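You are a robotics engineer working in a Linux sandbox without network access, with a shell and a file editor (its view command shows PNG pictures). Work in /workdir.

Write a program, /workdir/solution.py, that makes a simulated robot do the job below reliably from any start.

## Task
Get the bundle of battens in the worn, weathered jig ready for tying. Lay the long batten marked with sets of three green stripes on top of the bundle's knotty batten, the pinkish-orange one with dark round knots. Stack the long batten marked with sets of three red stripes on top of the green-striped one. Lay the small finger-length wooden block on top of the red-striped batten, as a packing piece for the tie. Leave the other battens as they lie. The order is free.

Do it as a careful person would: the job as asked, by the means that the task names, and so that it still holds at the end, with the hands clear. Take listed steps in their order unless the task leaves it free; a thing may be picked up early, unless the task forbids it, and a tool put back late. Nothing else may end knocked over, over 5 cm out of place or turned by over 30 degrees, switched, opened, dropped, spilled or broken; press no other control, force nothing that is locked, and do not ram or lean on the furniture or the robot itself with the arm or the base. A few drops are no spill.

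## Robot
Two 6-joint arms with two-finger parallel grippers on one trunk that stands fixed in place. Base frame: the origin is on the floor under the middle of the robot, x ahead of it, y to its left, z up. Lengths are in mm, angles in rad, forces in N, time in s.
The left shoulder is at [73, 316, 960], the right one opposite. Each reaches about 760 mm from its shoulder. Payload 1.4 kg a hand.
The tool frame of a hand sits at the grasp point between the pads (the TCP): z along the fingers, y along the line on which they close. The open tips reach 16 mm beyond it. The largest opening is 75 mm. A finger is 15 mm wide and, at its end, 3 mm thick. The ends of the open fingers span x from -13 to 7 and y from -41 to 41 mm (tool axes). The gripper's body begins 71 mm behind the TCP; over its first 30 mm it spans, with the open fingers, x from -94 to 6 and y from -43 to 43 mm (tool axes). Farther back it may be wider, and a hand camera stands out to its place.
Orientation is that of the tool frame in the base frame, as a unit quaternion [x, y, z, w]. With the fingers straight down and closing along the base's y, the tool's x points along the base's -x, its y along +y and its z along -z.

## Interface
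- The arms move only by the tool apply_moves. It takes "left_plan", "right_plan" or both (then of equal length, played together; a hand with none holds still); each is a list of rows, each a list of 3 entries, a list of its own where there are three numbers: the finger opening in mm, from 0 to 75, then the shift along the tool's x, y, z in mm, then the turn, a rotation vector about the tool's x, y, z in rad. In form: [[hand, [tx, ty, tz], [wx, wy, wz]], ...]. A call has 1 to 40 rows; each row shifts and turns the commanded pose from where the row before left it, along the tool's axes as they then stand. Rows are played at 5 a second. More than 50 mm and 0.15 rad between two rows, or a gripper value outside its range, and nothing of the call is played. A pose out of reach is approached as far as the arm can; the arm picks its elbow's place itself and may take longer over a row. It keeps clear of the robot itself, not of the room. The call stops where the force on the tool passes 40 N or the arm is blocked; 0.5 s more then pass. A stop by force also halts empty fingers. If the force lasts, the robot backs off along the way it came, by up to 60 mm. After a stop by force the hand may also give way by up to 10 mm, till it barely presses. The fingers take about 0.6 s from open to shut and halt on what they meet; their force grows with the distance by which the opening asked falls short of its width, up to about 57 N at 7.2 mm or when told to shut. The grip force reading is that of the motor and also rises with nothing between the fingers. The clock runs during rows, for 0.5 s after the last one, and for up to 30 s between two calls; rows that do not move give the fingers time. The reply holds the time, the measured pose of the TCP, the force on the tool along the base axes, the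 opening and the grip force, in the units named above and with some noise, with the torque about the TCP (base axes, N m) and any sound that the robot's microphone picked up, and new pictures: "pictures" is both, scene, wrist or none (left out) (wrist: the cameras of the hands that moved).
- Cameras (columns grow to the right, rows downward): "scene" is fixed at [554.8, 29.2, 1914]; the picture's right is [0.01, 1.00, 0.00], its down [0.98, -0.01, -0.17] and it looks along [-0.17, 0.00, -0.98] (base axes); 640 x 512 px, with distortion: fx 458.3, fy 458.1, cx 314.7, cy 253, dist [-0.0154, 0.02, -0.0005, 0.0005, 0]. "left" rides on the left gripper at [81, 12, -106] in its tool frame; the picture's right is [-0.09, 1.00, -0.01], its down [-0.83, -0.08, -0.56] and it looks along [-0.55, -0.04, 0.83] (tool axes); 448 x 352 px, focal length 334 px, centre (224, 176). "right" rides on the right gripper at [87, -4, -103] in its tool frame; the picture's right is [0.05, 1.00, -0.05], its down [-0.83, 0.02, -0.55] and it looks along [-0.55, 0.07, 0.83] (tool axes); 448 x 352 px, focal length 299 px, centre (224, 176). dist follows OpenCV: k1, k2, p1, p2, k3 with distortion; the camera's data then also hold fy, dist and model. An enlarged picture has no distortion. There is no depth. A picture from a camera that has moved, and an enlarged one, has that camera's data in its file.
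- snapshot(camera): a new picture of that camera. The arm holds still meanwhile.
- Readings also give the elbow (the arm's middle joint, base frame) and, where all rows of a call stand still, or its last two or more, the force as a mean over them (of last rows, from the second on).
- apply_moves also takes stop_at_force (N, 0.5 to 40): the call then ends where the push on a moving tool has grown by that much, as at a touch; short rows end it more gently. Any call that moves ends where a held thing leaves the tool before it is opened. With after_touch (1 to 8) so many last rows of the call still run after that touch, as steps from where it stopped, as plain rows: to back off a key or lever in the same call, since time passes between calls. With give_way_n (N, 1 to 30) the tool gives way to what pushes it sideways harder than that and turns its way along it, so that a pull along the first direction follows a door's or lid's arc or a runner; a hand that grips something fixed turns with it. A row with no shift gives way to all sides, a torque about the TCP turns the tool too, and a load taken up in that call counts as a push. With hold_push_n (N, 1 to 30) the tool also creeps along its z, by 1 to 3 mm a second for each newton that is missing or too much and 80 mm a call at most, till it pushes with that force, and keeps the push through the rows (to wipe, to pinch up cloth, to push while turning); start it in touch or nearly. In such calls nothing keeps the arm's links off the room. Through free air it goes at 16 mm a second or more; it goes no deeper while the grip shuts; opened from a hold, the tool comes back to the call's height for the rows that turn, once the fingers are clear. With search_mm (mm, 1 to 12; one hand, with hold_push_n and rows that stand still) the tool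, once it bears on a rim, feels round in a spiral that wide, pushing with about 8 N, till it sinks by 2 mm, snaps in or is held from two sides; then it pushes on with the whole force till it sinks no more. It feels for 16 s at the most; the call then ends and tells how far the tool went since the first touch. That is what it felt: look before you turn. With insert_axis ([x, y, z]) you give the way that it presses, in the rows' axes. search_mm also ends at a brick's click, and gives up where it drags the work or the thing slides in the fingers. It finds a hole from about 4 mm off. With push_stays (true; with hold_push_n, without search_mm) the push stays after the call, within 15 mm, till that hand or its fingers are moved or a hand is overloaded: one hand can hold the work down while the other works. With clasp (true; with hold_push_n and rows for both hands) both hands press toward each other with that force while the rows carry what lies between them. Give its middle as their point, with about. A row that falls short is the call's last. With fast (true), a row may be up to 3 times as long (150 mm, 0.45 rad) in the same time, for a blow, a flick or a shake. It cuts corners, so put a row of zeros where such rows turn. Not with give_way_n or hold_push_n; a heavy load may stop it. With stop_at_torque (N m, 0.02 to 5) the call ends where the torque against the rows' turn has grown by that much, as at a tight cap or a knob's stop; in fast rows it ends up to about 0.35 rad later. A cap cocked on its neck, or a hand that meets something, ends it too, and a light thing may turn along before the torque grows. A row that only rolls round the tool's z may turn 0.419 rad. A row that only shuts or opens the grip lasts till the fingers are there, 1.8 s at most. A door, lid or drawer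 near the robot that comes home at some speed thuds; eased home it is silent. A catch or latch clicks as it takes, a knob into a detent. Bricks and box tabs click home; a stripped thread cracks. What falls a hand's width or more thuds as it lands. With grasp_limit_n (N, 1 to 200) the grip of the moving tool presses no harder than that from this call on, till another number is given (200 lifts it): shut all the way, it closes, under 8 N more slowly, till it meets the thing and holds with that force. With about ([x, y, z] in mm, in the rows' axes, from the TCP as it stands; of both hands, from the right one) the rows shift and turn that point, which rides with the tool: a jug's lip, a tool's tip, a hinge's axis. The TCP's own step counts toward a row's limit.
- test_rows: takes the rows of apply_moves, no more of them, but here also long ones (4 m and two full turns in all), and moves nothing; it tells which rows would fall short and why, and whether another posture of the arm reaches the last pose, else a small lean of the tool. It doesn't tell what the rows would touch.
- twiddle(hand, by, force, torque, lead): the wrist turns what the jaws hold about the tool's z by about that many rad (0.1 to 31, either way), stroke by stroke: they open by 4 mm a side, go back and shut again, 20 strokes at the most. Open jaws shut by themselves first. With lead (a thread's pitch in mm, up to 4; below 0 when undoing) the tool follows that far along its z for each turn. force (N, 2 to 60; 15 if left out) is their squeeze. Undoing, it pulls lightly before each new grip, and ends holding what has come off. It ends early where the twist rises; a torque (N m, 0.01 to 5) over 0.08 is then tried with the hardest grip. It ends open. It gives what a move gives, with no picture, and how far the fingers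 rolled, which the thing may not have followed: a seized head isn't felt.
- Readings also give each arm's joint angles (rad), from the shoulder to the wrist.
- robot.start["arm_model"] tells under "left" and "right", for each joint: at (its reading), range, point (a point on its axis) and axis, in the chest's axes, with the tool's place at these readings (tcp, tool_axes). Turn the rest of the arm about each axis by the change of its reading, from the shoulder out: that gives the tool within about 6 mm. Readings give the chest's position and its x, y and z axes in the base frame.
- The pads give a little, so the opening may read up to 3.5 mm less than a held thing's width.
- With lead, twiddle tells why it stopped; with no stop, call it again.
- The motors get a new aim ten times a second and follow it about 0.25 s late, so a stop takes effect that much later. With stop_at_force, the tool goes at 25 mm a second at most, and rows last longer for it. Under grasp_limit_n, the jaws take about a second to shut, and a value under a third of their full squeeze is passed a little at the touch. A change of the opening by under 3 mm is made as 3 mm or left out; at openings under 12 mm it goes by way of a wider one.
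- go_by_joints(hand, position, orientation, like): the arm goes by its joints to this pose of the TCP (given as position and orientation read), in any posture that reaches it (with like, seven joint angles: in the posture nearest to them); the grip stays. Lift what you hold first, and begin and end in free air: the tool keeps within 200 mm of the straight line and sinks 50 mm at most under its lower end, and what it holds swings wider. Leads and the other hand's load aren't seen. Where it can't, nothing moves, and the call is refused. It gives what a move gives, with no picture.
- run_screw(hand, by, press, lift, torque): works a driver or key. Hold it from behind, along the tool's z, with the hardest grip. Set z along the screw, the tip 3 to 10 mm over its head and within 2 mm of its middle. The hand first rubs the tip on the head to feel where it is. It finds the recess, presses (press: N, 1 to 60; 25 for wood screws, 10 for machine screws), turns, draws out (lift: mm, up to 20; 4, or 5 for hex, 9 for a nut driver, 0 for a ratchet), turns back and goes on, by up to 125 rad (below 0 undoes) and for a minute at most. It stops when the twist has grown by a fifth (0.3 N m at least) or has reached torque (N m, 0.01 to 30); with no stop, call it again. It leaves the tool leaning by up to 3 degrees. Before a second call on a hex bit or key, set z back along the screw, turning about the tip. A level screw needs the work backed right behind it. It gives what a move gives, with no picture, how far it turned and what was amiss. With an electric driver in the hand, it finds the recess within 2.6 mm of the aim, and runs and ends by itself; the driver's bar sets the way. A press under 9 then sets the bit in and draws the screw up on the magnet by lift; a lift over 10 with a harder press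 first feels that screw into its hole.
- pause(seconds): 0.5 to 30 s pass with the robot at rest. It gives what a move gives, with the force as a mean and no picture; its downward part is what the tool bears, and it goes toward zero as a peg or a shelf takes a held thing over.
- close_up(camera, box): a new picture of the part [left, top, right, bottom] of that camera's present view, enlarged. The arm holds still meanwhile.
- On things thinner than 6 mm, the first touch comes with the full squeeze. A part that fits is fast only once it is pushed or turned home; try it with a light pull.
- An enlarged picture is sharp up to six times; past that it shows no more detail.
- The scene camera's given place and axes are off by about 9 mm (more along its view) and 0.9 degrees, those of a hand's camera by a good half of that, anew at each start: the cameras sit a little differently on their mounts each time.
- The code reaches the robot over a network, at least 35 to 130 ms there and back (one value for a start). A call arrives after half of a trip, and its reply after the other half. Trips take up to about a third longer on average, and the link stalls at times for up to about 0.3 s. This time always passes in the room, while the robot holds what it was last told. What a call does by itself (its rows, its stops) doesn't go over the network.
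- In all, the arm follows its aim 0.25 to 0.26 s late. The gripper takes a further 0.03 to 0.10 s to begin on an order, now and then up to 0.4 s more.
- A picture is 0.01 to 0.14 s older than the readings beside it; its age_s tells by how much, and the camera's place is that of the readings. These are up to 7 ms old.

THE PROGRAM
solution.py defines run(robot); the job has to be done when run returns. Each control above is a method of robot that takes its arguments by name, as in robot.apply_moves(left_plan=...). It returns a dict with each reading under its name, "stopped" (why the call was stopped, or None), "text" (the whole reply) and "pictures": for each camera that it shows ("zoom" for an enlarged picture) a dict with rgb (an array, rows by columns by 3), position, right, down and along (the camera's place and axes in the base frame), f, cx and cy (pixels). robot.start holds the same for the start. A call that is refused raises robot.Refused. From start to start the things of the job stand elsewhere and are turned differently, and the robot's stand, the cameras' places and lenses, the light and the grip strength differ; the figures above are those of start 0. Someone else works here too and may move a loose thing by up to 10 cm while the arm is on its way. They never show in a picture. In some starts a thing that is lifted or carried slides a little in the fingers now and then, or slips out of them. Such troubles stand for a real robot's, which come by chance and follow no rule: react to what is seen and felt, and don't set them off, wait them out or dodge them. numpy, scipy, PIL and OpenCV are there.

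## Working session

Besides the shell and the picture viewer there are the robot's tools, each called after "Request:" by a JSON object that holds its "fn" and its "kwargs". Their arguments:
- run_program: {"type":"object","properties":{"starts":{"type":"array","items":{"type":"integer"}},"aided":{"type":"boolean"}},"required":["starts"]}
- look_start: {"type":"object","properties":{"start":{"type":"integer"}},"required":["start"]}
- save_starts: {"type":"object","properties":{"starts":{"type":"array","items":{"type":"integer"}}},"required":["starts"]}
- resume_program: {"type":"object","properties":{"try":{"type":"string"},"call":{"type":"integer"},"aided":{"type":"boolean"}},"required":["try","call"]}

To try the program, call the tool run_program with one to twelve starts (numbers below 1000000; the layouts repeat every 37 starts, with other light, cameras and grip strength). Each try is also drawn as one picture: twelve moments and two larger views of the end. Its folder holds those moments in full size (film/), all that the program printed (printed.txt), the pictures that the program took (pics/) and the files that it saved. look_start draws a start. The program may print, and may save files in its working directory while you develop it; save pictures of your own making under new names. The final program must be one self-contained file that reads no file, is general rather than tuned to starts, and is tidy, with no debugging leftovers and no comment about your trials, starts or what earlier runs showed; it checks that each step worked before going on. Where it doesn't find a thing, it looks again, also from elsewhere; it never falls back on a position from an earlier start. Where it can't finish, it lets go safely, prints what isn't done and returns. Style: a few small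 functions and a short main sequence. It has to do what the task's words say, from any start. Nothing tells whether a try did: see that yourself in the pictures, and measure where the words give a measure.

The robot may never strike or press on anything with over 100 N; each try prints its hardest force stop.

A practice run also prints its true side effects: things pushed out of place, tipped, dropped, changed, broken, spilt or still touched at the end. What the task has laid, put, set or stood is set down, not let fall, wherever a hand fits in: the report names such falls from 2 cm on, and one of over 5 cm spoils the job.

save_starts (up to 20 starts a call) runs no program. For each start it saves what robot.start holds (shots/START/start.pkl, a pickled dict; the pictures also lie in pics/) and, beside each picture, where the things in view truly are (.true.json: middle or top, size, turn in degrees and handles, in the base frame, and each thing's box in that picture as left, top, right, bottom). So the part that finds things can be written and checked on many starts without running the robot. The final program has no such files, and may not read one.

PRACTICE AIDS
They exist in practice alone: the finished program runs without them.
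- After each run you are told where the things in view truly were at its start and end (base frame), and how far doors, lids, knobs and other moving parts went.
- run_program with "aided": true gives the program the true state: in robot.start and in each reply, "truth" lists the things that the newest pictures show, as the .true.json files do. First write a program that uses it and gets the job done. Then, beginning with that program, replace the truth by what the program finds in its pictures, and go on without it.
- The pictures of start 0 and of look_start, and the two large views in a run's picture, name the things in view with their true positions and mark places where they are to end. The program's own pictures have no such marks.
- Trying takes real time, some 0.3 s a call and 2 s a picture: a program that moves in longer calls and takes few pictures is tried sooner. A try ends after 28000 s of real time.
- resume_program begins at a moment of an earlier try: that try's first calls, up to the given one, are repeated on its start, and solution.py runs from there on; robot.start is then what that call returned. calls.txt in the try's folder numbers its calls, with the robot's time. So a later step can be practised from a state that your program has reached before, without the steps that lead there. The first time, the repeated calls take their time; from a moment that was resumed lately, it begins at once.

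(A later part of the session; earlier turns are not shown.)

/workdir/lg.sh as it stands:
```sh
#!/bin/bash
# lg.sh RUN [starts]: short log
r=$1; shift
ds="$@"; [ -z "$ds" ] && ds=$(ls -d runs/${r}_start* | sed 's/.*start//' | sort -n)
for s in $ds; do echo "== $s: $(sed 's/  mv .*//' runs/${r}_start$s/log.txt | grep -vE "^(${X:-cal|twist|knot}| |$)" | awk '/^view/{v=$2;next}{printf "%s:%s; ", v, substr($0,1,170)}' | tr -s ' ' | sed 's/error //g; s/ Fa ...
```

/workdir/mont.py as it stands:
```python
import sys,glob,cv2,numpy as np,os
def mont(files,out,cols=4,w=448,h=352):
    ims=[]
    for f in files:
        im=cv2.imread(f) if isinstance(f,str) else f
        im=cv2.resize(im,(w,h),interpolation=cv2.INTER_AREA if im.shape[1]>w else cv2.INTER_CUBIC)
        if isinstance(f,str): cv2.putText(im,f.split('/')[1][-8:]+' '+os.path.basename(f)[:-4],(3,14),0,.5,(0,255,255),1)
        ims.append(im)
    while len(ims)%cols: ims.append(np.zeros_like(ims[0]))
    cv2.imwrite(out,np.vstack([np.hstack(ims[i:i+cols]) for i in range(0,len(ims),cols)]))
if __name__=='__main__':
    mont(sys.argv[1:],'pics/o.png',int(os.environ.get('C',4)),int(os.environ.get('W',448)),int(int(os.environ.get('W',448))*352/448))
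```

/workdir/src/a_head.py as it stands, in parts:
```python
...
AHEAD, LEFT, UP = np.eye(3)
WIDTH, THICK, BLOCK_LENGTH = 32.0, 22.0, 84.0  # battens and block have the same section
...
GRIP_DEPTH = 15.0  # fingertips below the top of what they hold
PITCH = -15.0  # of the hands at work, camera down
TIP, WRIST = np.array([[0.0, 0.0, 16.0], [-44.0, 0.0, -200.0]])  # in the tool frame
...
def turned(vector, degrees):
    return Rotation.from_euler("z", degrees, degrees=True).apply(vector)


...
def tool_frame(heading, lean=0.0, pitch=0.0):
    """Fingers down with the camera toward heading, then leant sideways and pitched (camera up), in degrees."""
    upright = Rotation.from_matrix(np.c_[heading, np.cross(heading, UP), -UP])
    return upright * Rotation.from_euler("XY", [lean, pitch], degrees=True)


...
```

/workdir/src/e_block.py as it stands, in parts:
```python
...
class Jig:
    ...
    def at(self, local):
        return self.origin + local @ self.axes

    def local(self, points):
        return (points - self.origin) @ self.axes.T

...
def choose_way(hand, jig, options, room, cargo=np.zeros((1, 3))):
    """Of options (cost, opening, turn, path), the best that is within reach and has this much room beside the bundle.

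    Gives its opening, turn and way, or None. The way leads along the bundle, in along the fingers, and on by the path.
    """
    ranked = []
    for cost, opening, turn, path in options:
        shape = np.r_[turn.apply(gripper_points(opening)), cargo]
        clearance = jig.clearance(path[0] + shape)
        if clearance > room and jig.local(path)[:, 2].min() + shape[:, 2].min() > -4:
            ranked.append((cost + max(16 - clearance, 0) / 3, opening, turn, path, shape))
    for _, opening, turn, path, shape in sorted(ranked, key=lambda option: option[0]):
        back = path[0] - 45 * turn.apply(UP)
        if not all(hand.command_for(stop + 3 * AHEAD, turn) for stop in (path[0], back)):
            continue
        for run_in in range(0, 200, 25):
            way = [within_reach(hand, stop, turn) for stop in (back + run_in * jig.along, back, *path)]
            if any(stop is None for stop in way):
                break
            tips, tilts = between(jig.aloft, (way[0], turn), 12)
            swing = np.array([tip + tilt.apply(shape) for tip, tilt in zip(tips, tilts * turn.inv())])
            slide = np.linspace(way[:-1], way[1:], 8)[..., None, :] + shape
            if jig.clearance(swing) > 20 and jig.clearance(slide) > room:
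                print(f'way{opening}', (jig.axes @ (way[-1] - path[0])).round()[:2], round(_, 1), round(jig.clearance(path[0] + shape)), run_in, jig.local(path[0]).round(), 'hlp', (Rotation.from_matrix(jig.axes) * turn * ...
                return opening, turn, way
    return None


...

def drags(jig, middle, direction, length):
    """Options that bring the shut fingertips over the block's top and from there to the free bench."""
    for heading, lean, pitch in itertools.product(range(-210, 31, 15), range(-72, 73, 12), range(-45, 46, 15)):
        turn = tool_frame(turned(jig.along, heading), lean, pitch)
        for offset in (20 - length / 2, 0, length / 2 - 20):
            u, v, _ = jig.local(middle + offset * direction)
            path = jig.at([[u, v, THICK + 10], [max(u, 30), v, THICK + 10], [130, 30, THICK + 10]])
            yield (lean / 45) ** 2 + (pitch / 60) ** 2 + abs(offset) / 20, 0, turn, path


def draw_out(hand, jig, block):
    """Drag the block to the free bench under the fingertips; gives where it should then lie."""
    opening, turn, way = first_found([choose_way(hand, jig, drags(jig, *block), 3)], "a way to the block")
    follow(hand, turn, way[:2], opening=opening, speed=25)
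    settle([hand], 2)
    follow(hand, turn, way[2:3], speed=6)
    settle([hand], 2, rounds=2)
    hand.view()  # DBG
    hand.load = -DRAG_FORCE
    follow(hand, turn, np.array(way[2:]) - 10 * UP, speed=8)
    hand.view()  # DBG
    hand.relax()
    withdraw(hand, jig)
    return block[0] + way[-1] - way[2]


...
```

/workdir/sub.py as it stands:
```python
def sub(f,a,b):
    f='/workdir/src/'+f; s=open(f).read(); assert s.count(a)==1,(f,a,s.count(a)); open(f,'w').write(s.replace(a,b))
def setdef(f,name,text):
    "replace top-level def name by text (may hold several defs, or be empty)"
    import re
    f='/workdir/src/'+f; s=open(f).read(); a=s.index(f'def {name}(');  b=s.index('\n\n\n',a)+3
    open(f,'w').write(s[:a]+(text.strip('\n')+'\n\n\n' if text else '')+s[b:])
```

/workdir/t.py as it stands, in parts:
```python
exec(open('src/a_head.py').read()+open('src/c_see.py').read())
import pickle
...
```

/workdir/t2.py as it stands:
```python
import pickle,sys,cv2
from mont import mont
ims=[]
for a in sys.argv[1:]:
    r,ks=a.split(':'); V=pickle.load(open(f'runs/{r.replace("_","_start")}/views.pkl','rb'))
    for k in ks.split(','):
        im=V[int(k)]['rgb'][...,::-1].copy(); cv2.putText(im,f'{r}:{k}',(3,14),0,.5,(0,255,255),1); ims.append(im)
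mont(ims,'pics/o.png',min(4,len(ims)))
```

```bash
cd /workdir && X='cal|knot|gaps|twist|error|way75' N=900 ./lg.sh 039; for s in 55 66 72; do grep "draw_out" runs/039_start$s/log.txt | cut -c1-150 | sed 's/r\[.*t\[/t[/'; echo; done; cat t_lean.py | head -30
```

```text
== 42: 34:block [-28. 72.] 113.0 82; 34:way0 [150. -22.] 5.5 12 25 [-20. 52. 32.] hlp [-75. -72. -45.] low 19.0; 37:block [-18.8 70.4] 113.0 83; 38:block [-22.8 72.1] 113.0 82; 38:way0 [145. -23.] 4.5 15 0 [-15. 53. 32.] hlp [-75. -72. -45.] low 19.0; 41:block [-10.3 71.8] 114.0 81; 42:block [-14.4 74. ] 113.0 82; 42:way0 [136. -74.] 3.0 16 0 [-6. 54. 32.] hlp [-90. -60. -15.] low 50.0; 
== 55: 33:block [-64.2 -36.8] 135.0 74; 33:way0 [194. 67.] 0.3 16 50 [-64. -37. 32.] hlp [-180. -24. -0.] low 72.0; 36:block [96.7 0.6] 2.0 78; 37:block [93.2 -0.8] 2.0 79; 37:way58.0 [0. 0.] 0.0 21 0 [93. -1. 7.] hlp [ 2. -0. -15.] low 49.0; 
== 66: 34:block [ 15.1 105.2] 143.0 82; 34:way0 [115. -75.] 0.1 19 0 [ 15. 105. 32.] hlp [165. -0. 15.] low 74.0; 37:block [111.9 43.8] 141.0 81; 37:way58.0 [0. 0.] 0.0 25 0 [112. 44. 7.] hlp [-39. -0. -15.] low 49.0; 
== 72: 33:block [-71. -15.5] 135.0 67; 33:way0 [191. 55.] 1.3 18 75 [-61. -25. 32.] hlp [-180. -36. -0.] low 67.0; 36:block [82.2 12.9] 6.0 81; 37:block [81.5 11.4] 5.0 80; 37:way58.0 [0. 0.] 0.5 29 0 [81. 11. 7.] hlp [ 5. 0. -28.] low 44.0; 
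  mv follow<draw_out<_run | r [ 384. -235.  842.] e[-0.1  0.  -1.8] t[0. 0. 0.] ln24 g0.0
  mv follow<draw_out<_run | r [ 387. -185.  842.] e[-0.3  0.6 -0.3] t[0. 0. 0.] ln24 g0.0
  mv follow<draw_out<_run | r [ 405. -186.  801.] e[-3.2  1.  -1.1] t[0. 0. 0.] ln24 g0.0
  mv shift<settle<draw_out | r [ 405. -186.  801.] e[1.3 1.2 1.1] t[ 2. -1.  1.] ln24 g0.0
  mv follow<draw_out<_run | r [ 405. -186.  791.] e[-7.4 -1.6 -4.5] t[ 2. -1.  1.] ln24 g0.0
  mv follow<draw_out<_run | r [ 400. -280.  791.] e[-3.8  3.3 -4.7] t[ 2. -1.  1.] ln24 g0.0
  mv follow<draw_out<_run | r [ 461. -383.  791.] e[-6.6  4.9 -4.9] t[ 2. -1.  1.] ln24 g0.0
  mv rise<withdraw<draw_out | r [ 426. -382.  874.] e[-1.2  2.1 -7.7] t[0. 0. 0.] ln24 g0.0
  mv rise<withdraw<draw_out | r [ 426. -382.  944.] e[-1.3  2.4 -7. ] t[0. 0. 0.] ln24 g0.0
  mv withdraw<draw_out<_run | r [ 452. -364.  949.] e[-1.2  1.5  0. ] t[0. 0. 0.] ln0 g0.0

  mv follow<draw_out<_run | r [ 504. -339.  849.] e[-0.9 -0.3  4. ] t[0. 0. 0.] ln0 g0.0
  mv follow<draw_out<_run | r [ 504. -339.  849.] e[-1.  -0.3  3.9] t[0. 0. 0.] ln0 g0.0
  mv shift<settle<draw_out | r [ 504. -339.  849.] e[-0.8 -0.3  1. ] t[ 1.  0. -3.] ln0 g0.0
  mv follow<draw_out<_run | r [ 508. -328.  806.] e[ 2.  -2.7  2.9] t[ 1.  0. -3.] ln0 g0.0
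  mv shift<settle<draw_out | r [ 508. -328.  806.] e[-0.6 -1.  -0.8] t[-1.  2. -5.] ln0 g0.0
  mv follow<draw_out<_run | r [ 508. -328.  796.] e[-1.8 -0.8  0.7] t[-1.  2. -5.] ln0 g0.0
  mv follow<draw_out<_run | r [ 507. -343.  796.] e[-1.6  9.9  0.8] t[-1.  2. -5.] ln0 g0.0
  mv follow<draw_out<_run | r [ 425. -438.  796.] e[10.3 10.4  1.3] t[-1.  2. -5.] ln0 g0.0
  mv rise<withdraw<draw_out | r [ 415. -464.  881.] e[ 0.4  3.6 -5.3] t[0. 0. 0.] ln0 g0.0
  mv rise<withdraw<draw_out | r [ 415. -464.  951.] e[-1.1  5.2 -5. ] t[0. 0. 0.] ln0 g0.0
  mv withdraw<draw_out<_run | r [ 416. -418.  954.] e[ 0.3  1.  -2.5] t[0. 0. 0.] ln0 g0.0

  mv follow<draw_out<_run | r [ 366. -294.  840.] e[-0.8  0.1 -1.2] t[0. 0. 0.] ln36 g0.0
  mv follow<draw_out<_run | r [ 375. -219.  840.] e[-2.7  0.7 -0. ] t[0. 0. 0.] ln36 g0.0
  mv shift<settle<draw_out | r [ 375. -219.  840.] e[-1.6  0.3 -0.4] t[ 2. -1.  0.] ln36 g0.0
  mv follow<draw_out<_run | r [ 401. -222.  804.] e[-3.2  0.3 -1.4] t[ 2. -1.  0.] ln36 g0.0
  mv shift<settle<draw_out | r [ 401. -222.  804.] e[ 0.5 -0.1  1.2] t[ 4. -1.  1.] ln36 g0.0
  mv follow<draw_out<_run | r [ 401. -222.  794.] e[-4.   0.  -2.4] t[ 4. -1.  1.] ln36 g0.0
  mv follow<draw_out<_run | r [ 391. -313.  794.] e[-1.2  4.3 -2.3] t[ 4. -1.  1.] ln36 g0.0
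  mv follow<draw_out<_run | r [ 434. -419.  794.] e[-0.2  7.5 -1.8] t[ 4. -1.  1.] ln36 g0.0
  mv rise<withdraw<draw_out | r [ 381. -414.  867.] e[ 0.5 -0.2  0. ] t[0. 0. 0.] ln36 g0.0
  mv rise<withdraw<draw_out | r [ 381. -414.  947.] e[-1.5  1.8 -6.7] t[0. 0. 0.] ln36 g0.0
  mv withdraw<draw_out<_run | r [ 426. -400.  952.] e[-1.8  0.8  0.3] t[0. 0. 0.] ln-0 g0.0

import pickle,types,numpy as np,solution as S
from lay import things
def hands(s):
    r=types.SimpleNamespace(start=pickle.load(open(f'shots/{s}/start.pkl','rb')))
    return S.Hand(r,'left'),S.Hand(r,'right')
def thing(s,n):
    k=[x for x in things(s) if x['name'].startswith(n)][0]; a=np.radians(k['yaw']); u=np.array([np.cos(a),np.sin(a),0])
    return np.array(k['centre'],float),u
def lean(H,pts,u):
    out=[]
    for h,p in zip(H,pts):
        out.append(next((l for l in range(0,60,2) if h.command_for(p+8*np.cross(S.UP,u)+8*S.UP,S.tool_frame(u,l,-15))),99))
    return out
if __name__=='__main__':
  for s in range(37):
    H=hands(s); k,u=thing(s,'knot'); r,ur=thing(s,'red'); v=np.cross(S.UP,u)
    L=lambda p,u:lean(H,[p,p+525*u],u)
    print(s,'red',L(r,ur),'stage',L(k+128*v-22*S.UP,u),'stack',L(k+70*S.UP,u),end=' | ' if s%2==0 else '\n')
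```

```bash
cd /workdir && cat > ed.py <<'EOF'
from sub import *
setdef('e_block.py','drags','''
def drags(jig, middle, direction, length):
    """Options that bring the shut fingertips over the block's top, out past the bundle, and on to the free bench."""
    for lengthwise, sideways in itertools.product((0, 14 - length / 2, length / 2 - 14), (0, -7, 7)):
        u, v, _ = jig.local(middle + lengthwise * direction + sideways * np.cross(UP, direction))
        path = jig.at([[u, v, 0], [max(u, 30), v, 0], [130, 30, 0]]) + (THICK + SKIM) * UP
        for heading, lean, pitch in itertools.product(range(-210, 31, 15), range(-48, 49, 12), range(-45, 46, 15)):
            turn = tool_frame(turned(jig.along, heading), lean, pitch)
            cost = (lean / 36) ** 2 + (pitch / 60) ** 2 + abs(lengthwise) / 20 + abs(sideways) / 5
            yield cost, 0, turn, path
            yield cost + 2, 0, turn, path[:2]
''')
sub('e_block.py','np.array(way[2:]) - 10 * UP','np.array(way[2:]) - SKIM * UP')
sub('e_block.py','drags(jig, *block), 3)','drags(jig, *block), 1)')
sub('e_block.py','jig.local(path)[:, 2].min() + shape[:, 2].min() > -4','shape[:, 2].min() > 4 - THICK')
sub('e_block.py','if any(stop is None for stop in way):','if any(stop is None for stop in way) or np.linalg.norm(way[-1] - path[-1]) > 55:')
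sub('a_head.py','PITCH = -15.0','SKIM = 9.0  # fingertips above the block before they press on it\nPITCH = -15.0')
EOF
python ed.py; ./build.sh; ls shots | sort -n | tr '\n' ' '; nproc; time OMP_NUM_THREADS=1 timeout 550 python tb7.py 42 5 14 31 6
```

```text
952 solution.py
0 1 2 3 4 5 6 7 8 9 10 11 12 13 14 15 16 17 18 19 20 21 22 23 24 25 26 27 28 29 30 31 32 33 34 35 36 37 38 40 42 43 46 51 52 53 55 56 57 58 59 60 61 62 63 64 65 66 67 69 70 71 72 73 74 75 76 77 78 79 80 81 82 83 84 85 86 87 88 89 90 91 92 93 94 95 96 97 98 99 100 101 102 103 104 105 106 107 108 109 110 111 112 113 114 115 116 117 118 119 120 121 122 123 124 125 126 127 128 129 130 131 132 133 134 135 136 137 138 139 140 141 142 143 144 145 146 150 151 153 165 174 181 182 187 188 202 218 219 225 255 262 285 292 299 2
42 (0, 0) way0 [139. -77.] 5.3 10 0 [-8. 57. 31.] hlp [-180. 0. 45.] low 46.0 11s
42 (-6, -8) way0 [145. -69.] 6.8 5 25 [-14. 49. 31.] hlp [-180. 0. 45.] low 46.0 12s
42 (-3, 8) way0 [163. -83.] 5.5 13 25 [-33. 113. 31.] hlp [-105. -48. -0.] low 59.0 18s
5 (0, 0) way0 [166. -72.] 3.4 13 50 [-36. 102. 31.] hlp [-90. -36. -0.] low 66.0 6s
5 (-6, -8) way0 [172. -64.] 6.1 5 50 [-42. 94. 31.] hlp [-90. -36. -0.] low 66.0 10s
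5 (-3, 8) way0 [169. -80.] 3.8 9 50 [-39. 110. 31.] hlp [-135. -12. 15.] low 72.0 10s
14 (0, 0) way0 [148. -4.] 6.2 3 25 [-18. 34. 31.] hlp [-180. 0. 45.] low 46.0 3s
14 (-6, -8) way0 [150. -2.] 8.1 1 25 [-20. 32. 31.] hlp [-180. 0. 45.] low 46.0 3s
14 (-3, 8) way0 [147. -18.] 7.2 4 25 [-17. 48. 31.] hlp [-180. 0. 45.] low 46.0 4s
31 (0, 0) way0 [168. -88.] 9.5 1 75 [-40. 98. 31.] hlp [-120. -48. 15.] low 57.0 17s
31 (-6, -8) FAIL 12s
31 (-3, 8) way0 [167. -90.] 7.2 4 50 [-39. 100. 31.] hlp [-120. -48. 15.] low 57.0 19s
6 (0, 0) way0 [125. -0.] 1.9 17 0 [ 5. 30. 31.] hlp [165. -0. 45.] low 46.0 3s
6 (-6, -8) way0 [131. 8.] 2.4 14 0 [-1. 22. 31.] hlp [-180. 0. 45.] low 46.0 3s
6 (-3, 8) way0 [128. -8.] 1.9 16 0 [ 2. 38. 31.] hlp [-180. 0. 45.] low 46.0 3s
real	1m9.599s
user	2m10.426s
sys	0m0.166s
```

Request:
{"fn": "run_program", "kwargs": {"starts": [42,5,88,105,116]}}

```text
start 42: the program ran to its end; ended at 233 s after 137 calls; force stops 0; side effects: none; picture: runs/040_start42/film.png
truly, at the start (base frame, mm): green-marked batten middle [546.0, 392.0, 883.0], turned -90.0 degrees; knotty batten middle [478.0, 379.0, 861.0], turned -91.0 degrees; red-marked batten middle [606.0, 383.0, 839.0], turned -90.0 degrees; short batten end middle [545.0, -254.0, 779.0], turned 24.0 degrees; wooden batten middle [478.0, 383.0, 839.0], turned -91.0 degrees; wooden batten middle [511.0, 382.0, 861.0], turned -91.0 degrees; wooden batten middle [511.0, 379.0, 839.0], turned -91.0 degrees; wooden batten middle [543.0, 393.0, 861.0], turned -91.0 degrees; wooden batten middle [543.0, 375.0, 839.0], turned -91.0 degrees
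truly, at the end (base frame, mm): green-marked batten middle [546.0, 392.0, 883.0], turned -90.0 degrees; knotty batten middle [478.0, 379.0, 861.0], turned -91.0 degrees; red-marked batten middle [606.0, 383.0, 839.0], turned -90.0 degrees; short batten end middle [545.0, -253.0, 779.0], turned 22.0 degrees; wooden batten middle [478.0, 383.0, 839.0], turned -91.0 degrees; wooden batten middle [511.0, 382.0, 861.0], turned -91.0 degrees; wooden batten middle [511.0, 379.0, 839.0], turned -91.0 degrees; wooden batten middle [543.0, 394.0, 861.0], turned -91.0 degrees; wooden batten middle [543.0, 375.0, 839.0], turned -91.0 degrees

start 5: the program ran to its end; ended at 217 s after 139 calls; force stops 0; side effects: none; picture: runs/040_start5/film.png
truly, at the start (base frame, mm): green-marked batten middle [496.0, 392.0, 894.0], turned -90.0 degrees; knotty batten middle [428.0, 379.0, 872.0], turned -91.0 degrees; red-marked batten middle [556.0, 383.0, 850.0], turned -90.0 degrees; short batten end middle [495.0, -254.0, 790.0], turned 24.0 degrees; wooden batten middle [428.0, 383.0, 850.0], turned -91.0 degrees; wooden batten middle [461.0, 382.0, 872.0], turned -91.0 degrees; wooden batten middle [461.0, 379.0, 850.0], turned -91.0 degrees; wooden batten middle [493.0, 393.0, 872.0], turned -91.0 degrees; wooden batten middle [493.0, 375.0, 850.0], turned -91.0 degrees
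truly, at the end (base frame, mm): green-marked batten middle [496.0, 392.0, 894.0], turned -90.0 degrees; knotty batten middle [428.0, 379.0, 872.0], turned -91.0 degrees; red-marked batten middle [556.0, 383.0, 850.0], turned -90.0 degrees; short batten end middle [500.0, -263.0, 795.0], turned 9.0 degrees; wooden batten middle [428.0, 383.0, 850.0], turned -91.0 degrees; wooden batten middle [461.0, 382.0, 872.0], turned -91.0 degrees; wooden batten middle [461.0, 379.0, 850.0], turned -91.0 degrees; wooden batten middle [493.0, 393.0, 872.0], turned -91.0 degrees; wooden batten middle [493.0, 375.0, 850.0], turned -91.0 degrees

start 88: the program ran to its end; ended at 221 s after 142 calls; force stops 0; side effects: none; picture: runs/040_start88/film.png
truly, at the start (base frame, mm): green-marked batten middle [505.0, 460.0, 883.0], turned -89.0 degrees; knotty batten middle [436.0, 446.0, 861.0], turned -90.0 degrees; red-marked batten middle [585.0, 493.0, 839.0], turned -87.0 degrees; short batten end middle [486.0, -172.0, 779.0], turned 53.0 degrees; wooden batten middle [436.0, 450.0, 839.0], turned -90.0 degrees; wooden batten middle [469.0, 450.0, 861.0], turned -90.0 degrees; wooden batten middle [469.0, 447.0, 839.0], turned -90.0 degrees; wooden batten middle [502.0, 461.0, 861.0], turned -90.0 degrees; wooden batten middle [502.0, 443.0, 839.0], turned -90.0 degrees
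truly, at the end (base frame, mm): green-marked batten middle [505.0, 460.0, 883.0], turned -89.0 degrees; knotty batten middle [436.0, 446.0, 861.0], turned -90.0 degrees; red-marked batten middle [585.0, 493.0, 839.0], turned -87.0 degrees; short batten end middle [486.0, -172.0, 779.0], turned 53.0 degrees; wooden batten middle [436.0, 450.0, 839.0], turned -90.0 degrees; wooden batten middle [469.0, 450.0, 861.0], turned -90.0 degrees; wooden batten middle [469.0, 447.0, 839.0], turned -90.0 degrees; wooden batten middle [502.0, 461.0, 861.0], turned -90.0 degrees; wooden batten middle [502.0, 443.0, 839.0], turned -90.0 degrees

start 105: the program ran to its end; ended at 69 s after 68 calls; force stops 0; side effects: none; picture: runs/040_start105/film.png
truly, at the start (base frame, mm): green-marked batten middle [471.0, 453.0, 889.0], turned -85.0 degrees; knotty batten middle [404.0, 434.0, 867.0], turned -85.0 degrees; red-marked batten middle [569.0, 537.0, 845.0], turned -82.0 degrees; short batten end middle [533.0, -157.0, 785.0], turned -49.0 degrees; wooden batten middle [404.0, 438.0, 845.0], turned -85.0 degrees; wooden batten middle [437.0, 440.0, 867.0], turned -85.0 degrees; wooden batten middle [468.0, 454.0, 867.0], turned -85.0 degrees; wooden batten middle [470.0, 436.0, 845.0], turned -85.0 degrees
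truly, at the end (base frame, mm): green-marked batten middle [471.0, 453.0, 889.0], turned -85.0 degrees; knotty batten middle [404.0, 434.0, 867.0], turned -85.0 degrees; red-marked batten middle [569.0, 537.0, 845.0], turned -82.0 degrees; short batten end middle [533.0, -157.0, 785.0], turned -49.0 degrees; wooden batten middle [404.0, 438.0, 845.0], turned -85.0 degrees; wooden batten middle [437.0, 440.0, 867.0], turned -85.0 degrees; wooden batten middle [437.0, 437.0, 845.0], turned -85.0 degrees; wooden batten middle [468.0, 454.0, 867.0], turned -85.0 degrees; wooden batten middle [470.0, 436.0, 845.0], turned -85.0 degrees
EXC found
    raise Failed(f"{what} was not found")
<run_path>.Failed: a way to the block was not found

start 116: the program ran to its end; ended at 235 s after 139 calls; force stops 0; side effects: none; picture: runs/040_start116/film.png
truly, at the start (base frame, mm): green-marked batten middle [546.0, 392.0, 886.0], turned -90.0 degrees; knotty batten middle [478.0, 379.0, 864.0], turned -91.0 degrees; red-marked batten middle [606.0, 383.0, 842.0], turned -90.0 degrees; short batten end middle [545.0, -254.0, 782.0], turned 24.0 degrees; wooden batten middle [478.0, 383.0, 842.0], turned -91.0 degrees; wooden batten middle [511.0, 382.0, 864.0], turned -91.0 degrees; wooden batten middle [511.0, 379.0, 842.0], turned -91.0 degrees; wooden batten middle [543.0, 393.0, 864.0], turned -91.0 degrees; wooden batten middle [543.0, 375.0, 842.0], turned -91.0 degrees
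truly, at the end (base frame, mm): green-marked batten middle [546.0, 392.0, 886.0], turned -90.0 degrees; knotty batten middle [478.0, 379.0, 864.0], turned -91.0 degrees; red-marked batten middle [606.0, 383.0, 842.0], turned -90.0 degrees; short batten end middle [545.0, -252.0, 782.0], turned 22.0 degrees; wooden batten middle [478.0, 383.0, 842.0], turned -91.0 degrees; wooden batten middle [511.0, 382.0, 864.0], turned -91.0 degrees; wooden batten middle [511.0, 379.0, 842.0], turned -91.0 degrees; wooden batten middle [543.0, 394.0, 864.0], turned -91.0 degrees; wooden batten middle [543.0, 375.0, 842.0], turned -91.0 degrees
```

```bash
cd /workdir && X='cal|knot|gaps|twist|error|way75' N=1200 ./lg.sh 040
```

```text
== 5: 33:block [-23.1 68.8] 115.0 79; 34:block [-22.5 70.1] 115.0 82; 34:way0 [135. -59.] 4.7 12 0 [-5. 49. 31.] hlp [-180. 0. 45.] low 46.0; 37:block [-5.3 72.2] 109.0 92; 38:block [-13.3 72.5] 106.0 83; 38:way0 [129. -58.] 3.3 16 0 [ 1. 48. 31.] hlp [-180. 0. 45.] low 46.0; 41:block [-8.6 74.8] 105.0 95; 42:block [-15.6 73.1] 105.0 82; 42:way0 [131. -59.] 3.9 14 0 [-2. 49. 31.] hlp [-180. 0. 45.] low 46.0; 
== 42: 34:block [-27.6 70.9] 113.0 83; 34:way0 [141. -18.] 6.7 6 25 [-11. 48. 31.] hlp [165. -0. 45.] low 46.0; 37:block [-22.8 69.4] 111.0 81; 38:block [-28.4 70.8] 112.0 83; 38:way0 [142. -18.] 6.9 5 25 [-12. 48. 31.] hlp [165. -0. 45.] low 46.0; 41:block [-23.8 68.5] 111.0 80; 42:block [-29.4 71.2] 111.0 83; 42:way0 [143. -18.] 7.1 5 25 [-13. 48. 31.] hlp [165. -0. 45.] low 46.0; 
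== 88: 33:block [-43.5 49.5] 138.0 79; 34:block [-39.6 49.3] 140.0 78; 34:way0 [150. -3.] 6.8 1 25 [-20. 33. 31.] hlp [-180. -0. 45.] low 46.0; 37:block [-23. 39.2] 142.0 42; 38:block [-38.9 49.3] 141.0 78; 38:way0 [150. -4.] 6.6 2 25 [-20. 34. 31.] hlp [-180. -0. 45.] low 46.0; 41:block [-22.8 39.2] 143.0 44; 42:block [-38.1 49.4] 140.0 78; 42:way0 [149. -3.] 6.3 2 25 [-19. 33. 31.] hlp [-180. -0. 45.] low 46.0; 
== 105: 33:block [-54.1 79.6] 36.0 68; 33:Traceback (most recent call last):; 33:<run_path>.Failed: a way to the block was not found; 
== 116: 34:block [-29.1 71. ] 113.0 82; 34:way0 [142. -19.] 7.0 5 25 [-12. 49. 31.] hlp [165. 0. 45.] low 46.0; 37:block [-23. 67.7] 112.0 79; 38:block [-29.5 71.4] 113.0 83; 38:way0 [142. -19.] 7.1 5 25 [-12. 49. 31.] hlp [165. 0. 45.] low 46.0; 41:block [-22.8 68.2] 111.0 79; 42:block [-30.1 71.5] 112.0 83; 42:way0 [143. -18.] 7.2 4 25 [-13. 48. 31.] hlp [165. 0. 45.] low 46.0; 
```

```bash
cd /workdir && for s in 42 5 88; do grep "draw_out" runs/040_start$s/log.txt | head -11 | cut -c1-150 | sed 's/r\[.*t\[/t[/'; echo; done; python t2.py 040_42:35,36 040_5:35,36 040_88:35,36 040_5:43,44
```

```text
  mv follow<draw_out<_run | r [ 514. -325.  829.] e[-1.6  0.9  3.1] t[0. 0. 0.] ln0 g0.0
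  mv follow<draw_out<_run | r [ 514. -300.  829.] e[-2.3 -2.  -7.8] t[0. 0. 0.] ln0 g0.0
  mv shift<settle<draw_out | r [ 514. -300.  829.] e[-0.3 -0.2 -0.9] t[2. 1. 5.] ln0 g0.0
  mv follow<draw_out<_run | r [ 522. -270.  797.] e[ 3.1 -1.7  9.9] t[2. 1. 5.] ln0 g0.0
  mv shift<settle<draw_out | r [ 522. -270.  797.] e[0.3 0.2 1.9] t[-1.  3. -1.] ln0 g0.0
  mv follow<draw_out<_run | r [ 522. -270.  788.] e[-0.4  0.4  5.2] t[-1.  3. -1.] ln0 g0.0
  mv follow<draw_out<_run | r [ 522. -310.  788.] e[-3.6  5.6 -4.5] t[-1.  3. -1.] ln0 g0.0
  mv follow<draw_out<_run | r [ 504. -410.  788.] e[-0.7  6.7 -2.4] t[-1.  3. -1.] ln0 g0.0
  mv rise<withdraw<draw_out | r [ 496. -445.  824.] e[1.7 0.5 5. ] t[0. 0. 0.] ln0 g0.0
  mv withdraw<draw_out<_run | r [ 494. -390.  946.] e[-4.3  0.4 -8.5] t[0. 0. 0.] ln0 g0.0
  mv follow<draw_out<_run | r [ 514. -324.  829.] e[-1.   0.6  4.3] t[0. 0. 0.] ln0 g0.0

  mv follow<draw_out<_run | r [ 479. -307.  842.] e[ 0.  -0.1  2.8] t[0. 0. 0.] ln-0 g0.0
  mv follow<draw_out<_run | r [ 479. -307.  842.] e[-0.   0.   2.7] t[0. 0. 0.] ln-0 g0.0
  mv follow<draw_out<_run | r [ 479. -275.  810.] e[-0.6 -3.7  2.5] t[0. 0. 0.] ln-0 g0.0
  mv shift<settle<draw_out | r [ 479. -275.  810.] e[-0.1 -0.7  0.5] t[ 0.  3. -2.] ln-0 g0.0
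  mv follow<draw_out<_run | r [ 479. -275.  801.] e[-0.2 -0.3  4.3] t[ 0.  3. -2.] ln-0 g0.0
  mv follow<draw_out<_run | r [ 479. -310.  801.] e[-1.8  1.4 -7. ] t[ 0.  3. -2.] ln-0 g0.0
  mv follow<draw_out<_run | r [ 421. -410.  801.] e[ 2.5  1.1 -6.4] t[ 0.  3. -2.] ln-0 g0.0
  mv rise<withdraw<draw_out | r [ 421. -417.  809.] e[ 1.3 -0.3  2.3] t[0. 0. 0.] ln-0 g0.0
  mv withdraw<draw_out<_run | r [ 451. -390.  959.] e[-3.1  0.2 -7.6] t[0. 0. 0.] ln0 g0.0
  mv follow<draw_out<_run | r [ 479. -313.  842.] e[-0.8  0.7  3.9] t[0. 0. 0.] ln-0 g0.0
  mv follow<draw_out<_run | r [ 479. -313.  842.] e[-0.8  0.6  3.9] t[0. 0. 0.] ln-0 g0.0

  mv follow<draw_out<_run | r [ 460. -249.  831.] e[-1.   1.5  2.2] t[0. 0. 0.] ln0 g0.0
  mv follow<draw_out<_run | r [ 460. -224.  831.] e[-1.9 -1.3 -5.5] t[0. 0. 0.] ln0 g0.0
  mv shift<settle<draw_out | r [ 460. -224.  831.] e[-1.1 -0.4 -2.4] t[1. 1. 4.] ln0 g0.0
  mv follow<draw_out<_run | r [ 461. -193.  800.] e[ 4.7 -2.8  8.1] t[1. 1. 4.] ln0 g0.0
  mv shift<settle<draw_out | r [ 461. -193.  800.] e[2.1 0.7 2.6] t[-2.  3. -2.] ln0 g0.0
  mv shift<settle<draw_out | r [ 461. -193.  800.] e[0.5 1.2 0.4] t[-3.  2. -4.] ln0 g0.0
  mv follow<draw_out<_run | r [ 461. -193.  791.] e[-0.   2.   3.5] t[-3.  2. -4.] ln0 g0.0
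  mv follow<draw_out<_run | r [ 460. -243.  791.] e[-3.6  5.3 -4.8] t[-3.  2. -4.] ln0 g0.0
  mv follow<draw_out<_run | r [ 455. -343.  791.] e[-2.4  5.3 -3.6] t[-3.  2. -4.] ln0 g0.0
  mv rise<withdraw<draw_out | r [ 455. -394.  842.] e[1.4 2.1 4.5] t[0. 0. 0.] ln0 g0.0
  mv withdraw<draw_out<_run | r [ 445. -323.  949.] e[-3.1  0.9 -6.1] t[0. 0. 0.] ln0 g0.0
```

View /workdir/pics/o.png

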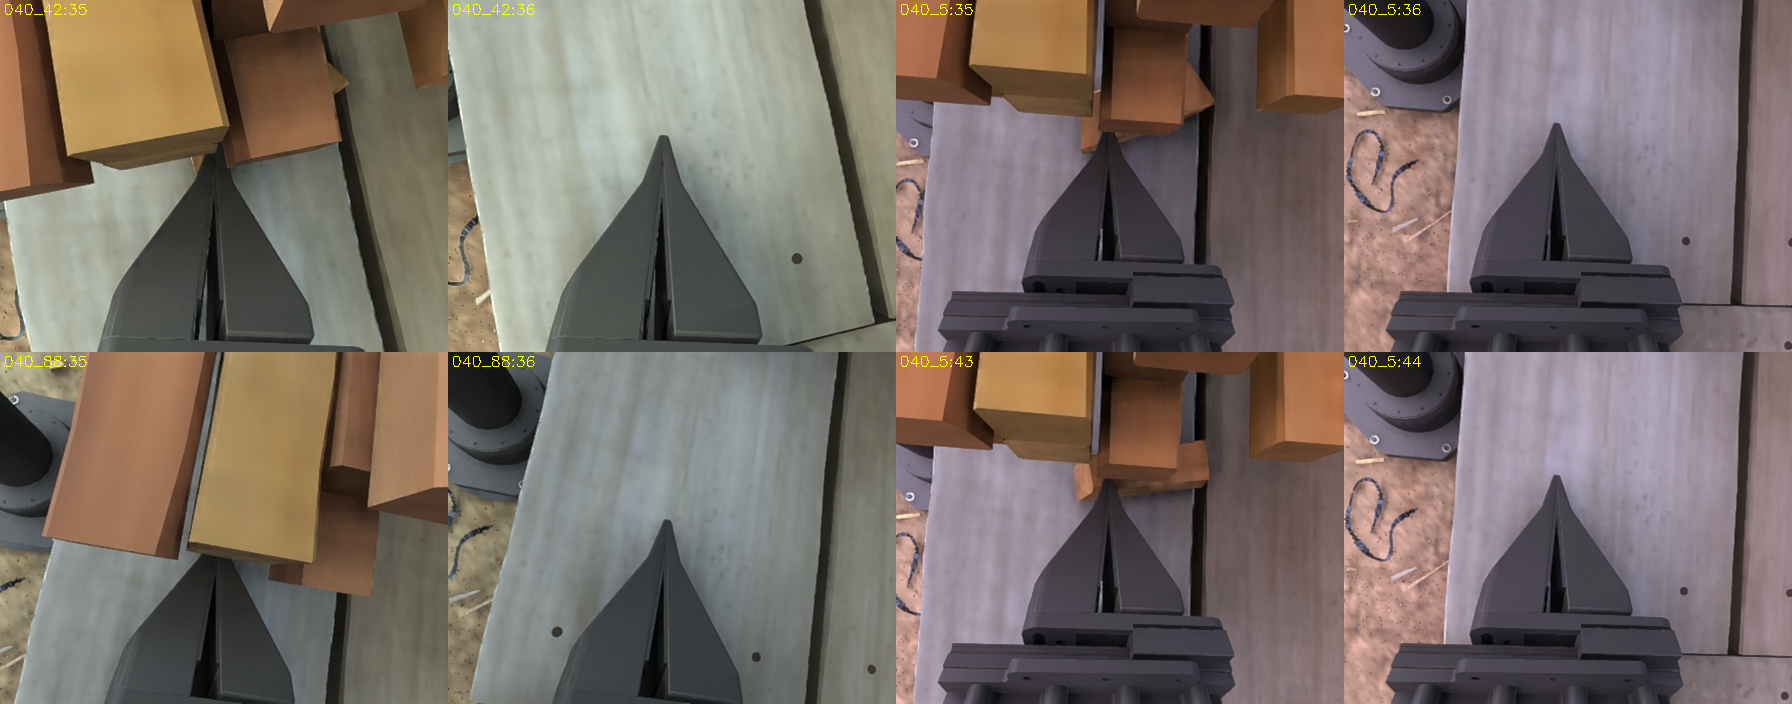

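```bash
cd /workdir && for a in "021 14 31 5 6 22 34" "022 68" "031 42 68" "032" "033"; do echo "#### $a"; X='cal|knot|gaps|twist|error|seat|relook|gap|way75 \[ ?-?0\. +-?0\.|way58|look|resync' N=520 ./lg.sh $a; done
```

```text
#### 021 14 31 5 6 22 34
== 14: 53:block [-38. 50.8] 142.0 79; 54:block [-38.6 50.7] 142.0 79; 54:way70 [149. -21.] 6.8 7 50 [-28. 39. 8.] hlp [166. 0. 42.] low 31.0; 56:pinched 31.3; 58:block [95.1 15.4] 166.0 79; 
== 31: 56:block [-55.1 75.4] 37.0 74; 56:way70 [163. -65.] 8.1 5 75 [-47. 86. 10.] hlp [-167. -10. 38.] low 33.0; 58:pinched 31.3; 60:block [75.7 6.2] 179.0 79; 61:block [75. 7.] 180.0 78; 
== 5: 52:block [-24.5 69.6] 114.0 82; 52:way0 [100. -0.] 12.9 2 75 [-67. 102. 22.] hlp [-60. -24. -15.] low 59.0; 54:pinched 0.0; 56:block [-10.4 36.6] 124.0 60; 57:block [-18.1 47. ] 122.0 80; 57:way70 [128. -17.] 5.7 7 50 [-20. 38. 8.] hlp [154. 0. 42.] low 31.0; 59:pinched 31.2; 61:block [82. 23.] 158.0 80; 
== 6: 50:block [-15.4 30.6] 174.0 76; 50:way70 [125. -1.] 1.4 17 25 [-12. 27. 10.] hlp [-170. 10. 38.] low 33.0; 52:pinched 31.3; 54:block [107. 24.2] 5.0 80; 
== 22: 50:block [-46.4 -35.4] 8.0 77; 50:way70 [156. 65.] 4.6 4 50 [-42. -32. 8.] hlp [172. -0. 42.] low 31.0; 52:pinched 31.1; 54:block [105.7 32. ] 173.0 81; 
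== 34: 50:block [ 41.4 -13. ] 96.0 81; 50:way70 [69. 43.] 1.5 16 25 [ 39. -20. 10.] hlp [-68. 10. -45.] low 31.0; 52:pinched 31.3; 54:block [101.4 33.7] 113.0 78; 
#### 022 68
== 68: 54:lay_block: a place to look from was not found; 57:lay_block: a place to look from was not found; 60:lay_block: a place to look from was not found; 63:lay_block: a place to look from was not found; 66:lay_block: a place to look from was not found; 69:lay_block: a place to look from was not found; 69:Not done: block on top; 
#### 031 42 68
== 42: 55:block [-27.3 75.7] 112.0 79; 55:lay_block: a way to the block was not found; 58:block [-27.4 75.9] 112.0 77; 58:lay_block: a way to the block was not found; 61:block [-27.9 76.6] 113.0 76; 61:lay_block: a way to the block was not found; 64:block [-27.3 76.2] 112.0 75; 64:lay_block: a way to the block was not found; 67:block [-27.7 77.1] 112.0 76; 67:lay_block: a way to the block was not found; 70:block [-27.8 77.4] 113.0 75; 70:lay_block: a way to the block was not found; 70:Not done: block on top; 
== 68: 59:block; 60:block [-51.7 80.7] 36.0 62; 60:way70 [162. -51.] 6.0 5 75 [-47. 78. 10.] hlp [-168. -10. 38.] low 33.0; 60:pinched 31.3; 62:block [87.6 19.7] 10.0 80; 
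#### 032
== 42: 53:block [-26.8 76.1] 113.0 78; 53:way75 [137. -46.] 17.6 1 50 [-39. 63. 8.] hlp [179. 0. 42.] low 31.0; 53:pinched 0.0; 55:block; 61:block [-69.2 48.7] 164.0 41; 62:block [-68.8 48.6] 165.0 39; 63:block [-68.6 48.5] 164.0 39; 64:block [-69.1 48.1] 164.0 38; 65:block [-67.8 48.2] 164.0 35; 66:block [-68.3 48.1] 164.0 36; 66:lay_block: the block was not found; 73:block [-68.4 48.8] 163.0 40; 74:block [-67.4 47.8] 165.0 34; 75:block [-68.3 48.3] 165.0 37; 76:block [-67.7 47.6] 164.0 34; 77:block [-68.4 48.3] 1
== 51: 52:block [-38.2 50.7] 142.0 78; 53:block [-39. 51.1] 141.0 78; 53:way75 [149. -21.] 7.3 1 50 [-32. 42. 10.] hlp [159. -10. 38.] low 32.0; 53:pinched 31.1; 55:block [99.6 18.3] 162.0 78; 
== 59: 50:block [-47.4 -37.8] 8.0 81; 50:way75 [157. 68.] 3.9 6 50 [-41. -32. 8.] hlp [170. -0. 42.] low 31.0; 50:pinched 31.3; 52:block [111.9 33.5] 172.0 80; 
== 71: 50:block [ 42.4 -15.1] 98.0 80; 50:way0 [100. 0.] 2.1 21 0 [ 17. -15. 22.] hlp [-165. -12. 15.] low 63.0; 50:pinched 0.0; 52:block [114.8 -11.9] 100.0 79; 
== 79: 52:block [-29.6 83. ] 113.0 69; 52:way75 [140. -53.] 20.7 3 50 [-44. 73. 10.] hlp [-175. -10. 38.] low 32.0; 52:pinched 29.1; 54:block; 56:block [-11. 105.5] 90.0 95; 57:block [-28.2 95.6] 122.0 80; 57:way75 [138. -66.] 12.0 3 50 [-43. 80. 10.] hlp [-178. -10. 38.] low 32.0; 57:lay_block: a hand is held up; 60:block [-29.1 96.2] 121.0 79; 60:way75 [139. -66.] 12.9 3 75 [-48. 80. 10.] hlp [-173. -10. 38.] low 32.0; 60:lay_block: a hand is held up; 63:block [-29.2 96.2] 121.0 79; 63:way75 [139. -66.] 13.4 2 50
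== 116: 56:block [-27.5 76.2] 114.0 70; 56:way75 [137. -46.] 18.5 3 50 [-45. 65. 10.] hlp [-174. -10. 38.] low 32.0; 56:lay_block: a hand is held up; 59:block [-34.5 79. ] 117.0 76; 59:way75 [144. -49.] 19.8 2 50 [-43. 66. 10.] hlp [-177. -10. 38.] low 32.0; 59:lay_block: a hand is held up; 62:block [-38.3 78.8] 119.0 78; 62:way75 [148. -49.] 21.6 1 50 [-39. 65. 10.] hlp [179. -10. 38.] low 32.0; 62:pinched 26.5; 64:block [-23.3 133.4] 127.0 81; 65:block [-77.6 78.5] 154.0 71; 66:block; 68:block; 70:block; 74:block
#### 033
== 5: 50:block [-23.2 69.9] 115.0 81; 50:way0 [ 9. -49.] 7.4 16 25 [-30. 123. 12.] hlp [-165. -12. 30.] low 47.0; 50:pinched 0.0; 52:block [-23.8 36.6] 122.0 80; 52:way75 [134. -7.] 5.2 6 50 [-27. 27. 8.] hlp [152. -0. 38.] low 40.0; 52:pinched 31.2; 54:block [96.9 26.3] 153.0 80; 
== 42: 57:block [-25.2 75. ] 113.0 78; 57:way0 [ 9. -49.] 8.8 16 25 [-27. 128. 12.] hlp [-90. -48. -15.] low 38.0; 57:pinched 0.0; 59:block [-35.8 52.8] 124.0 80; 60:block [-36.5 52.8] 124.0 81; 60:way75 [147. -23.] 7.6 3 50 [-34. 40. 8.] hlp [154. -0. 42.] low 31.0; 60:pinched 31.1; 62:block [83.8 31.1] 153.0 80; 64:heard: thud, thud; 71:block; 72:block; 72:lay_block: the block was not found; 79:block; 80:block; 80:lay_block: the block was not found; 87:block; 88:block; 88:lay_block: the block was not found; 95:bl
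== 79: 52:block [-28. 82.9] 114.0 68; 52:lay_block: a way to the block was not found; 55:block [-28.4 82.7] 114.0 68; 55:way0 [ 9. -49.] 9.4 25 0 [-31. 131. 12.] hlp [-75. -60. -30.] low 27.0; 55:pinched 0.0; 57:block [-37.9 56.1] 131.0 79; 57:way75 [148. -26.] 9.2 1 50 [-35. 45. 10.] hlp [161. -10. 38.] low 32.0; 57:pinched 31.4; 59:block [89.6 20.8] 158.0 80; 
== 116: 55:block [-25.8 75.7] 114.0 74; 55:way0 [ 9. -49.] 9.2 17 0 [-27. 128. 12.] hlp [-60. -48. -45.] low 18.0; 55:pinched 0.0; 57:block [-31.6 49.6] 124.0 82; 57:way75 [142. -20.] 5.9 3 50 [-34. 39. 8.] hlp [154. -0. 42.] low 31.0; 57:lay_block: a hand is held up; 61:block [-31.8 49.6] 124.0 81; 62:block [-30.8 49.8] 124.0 81; 62:way75 [141. -20.] 5.9 3 50 [-34. 40. 8.] hlp [154. -0. 42.] low 31.0; 62:lay_block: a hand is held up; 66:block [-31.3 50. ] 124.0 81; 67:block [-30.9 49.6] 124.0 81; 67:way75 [141. -2
```

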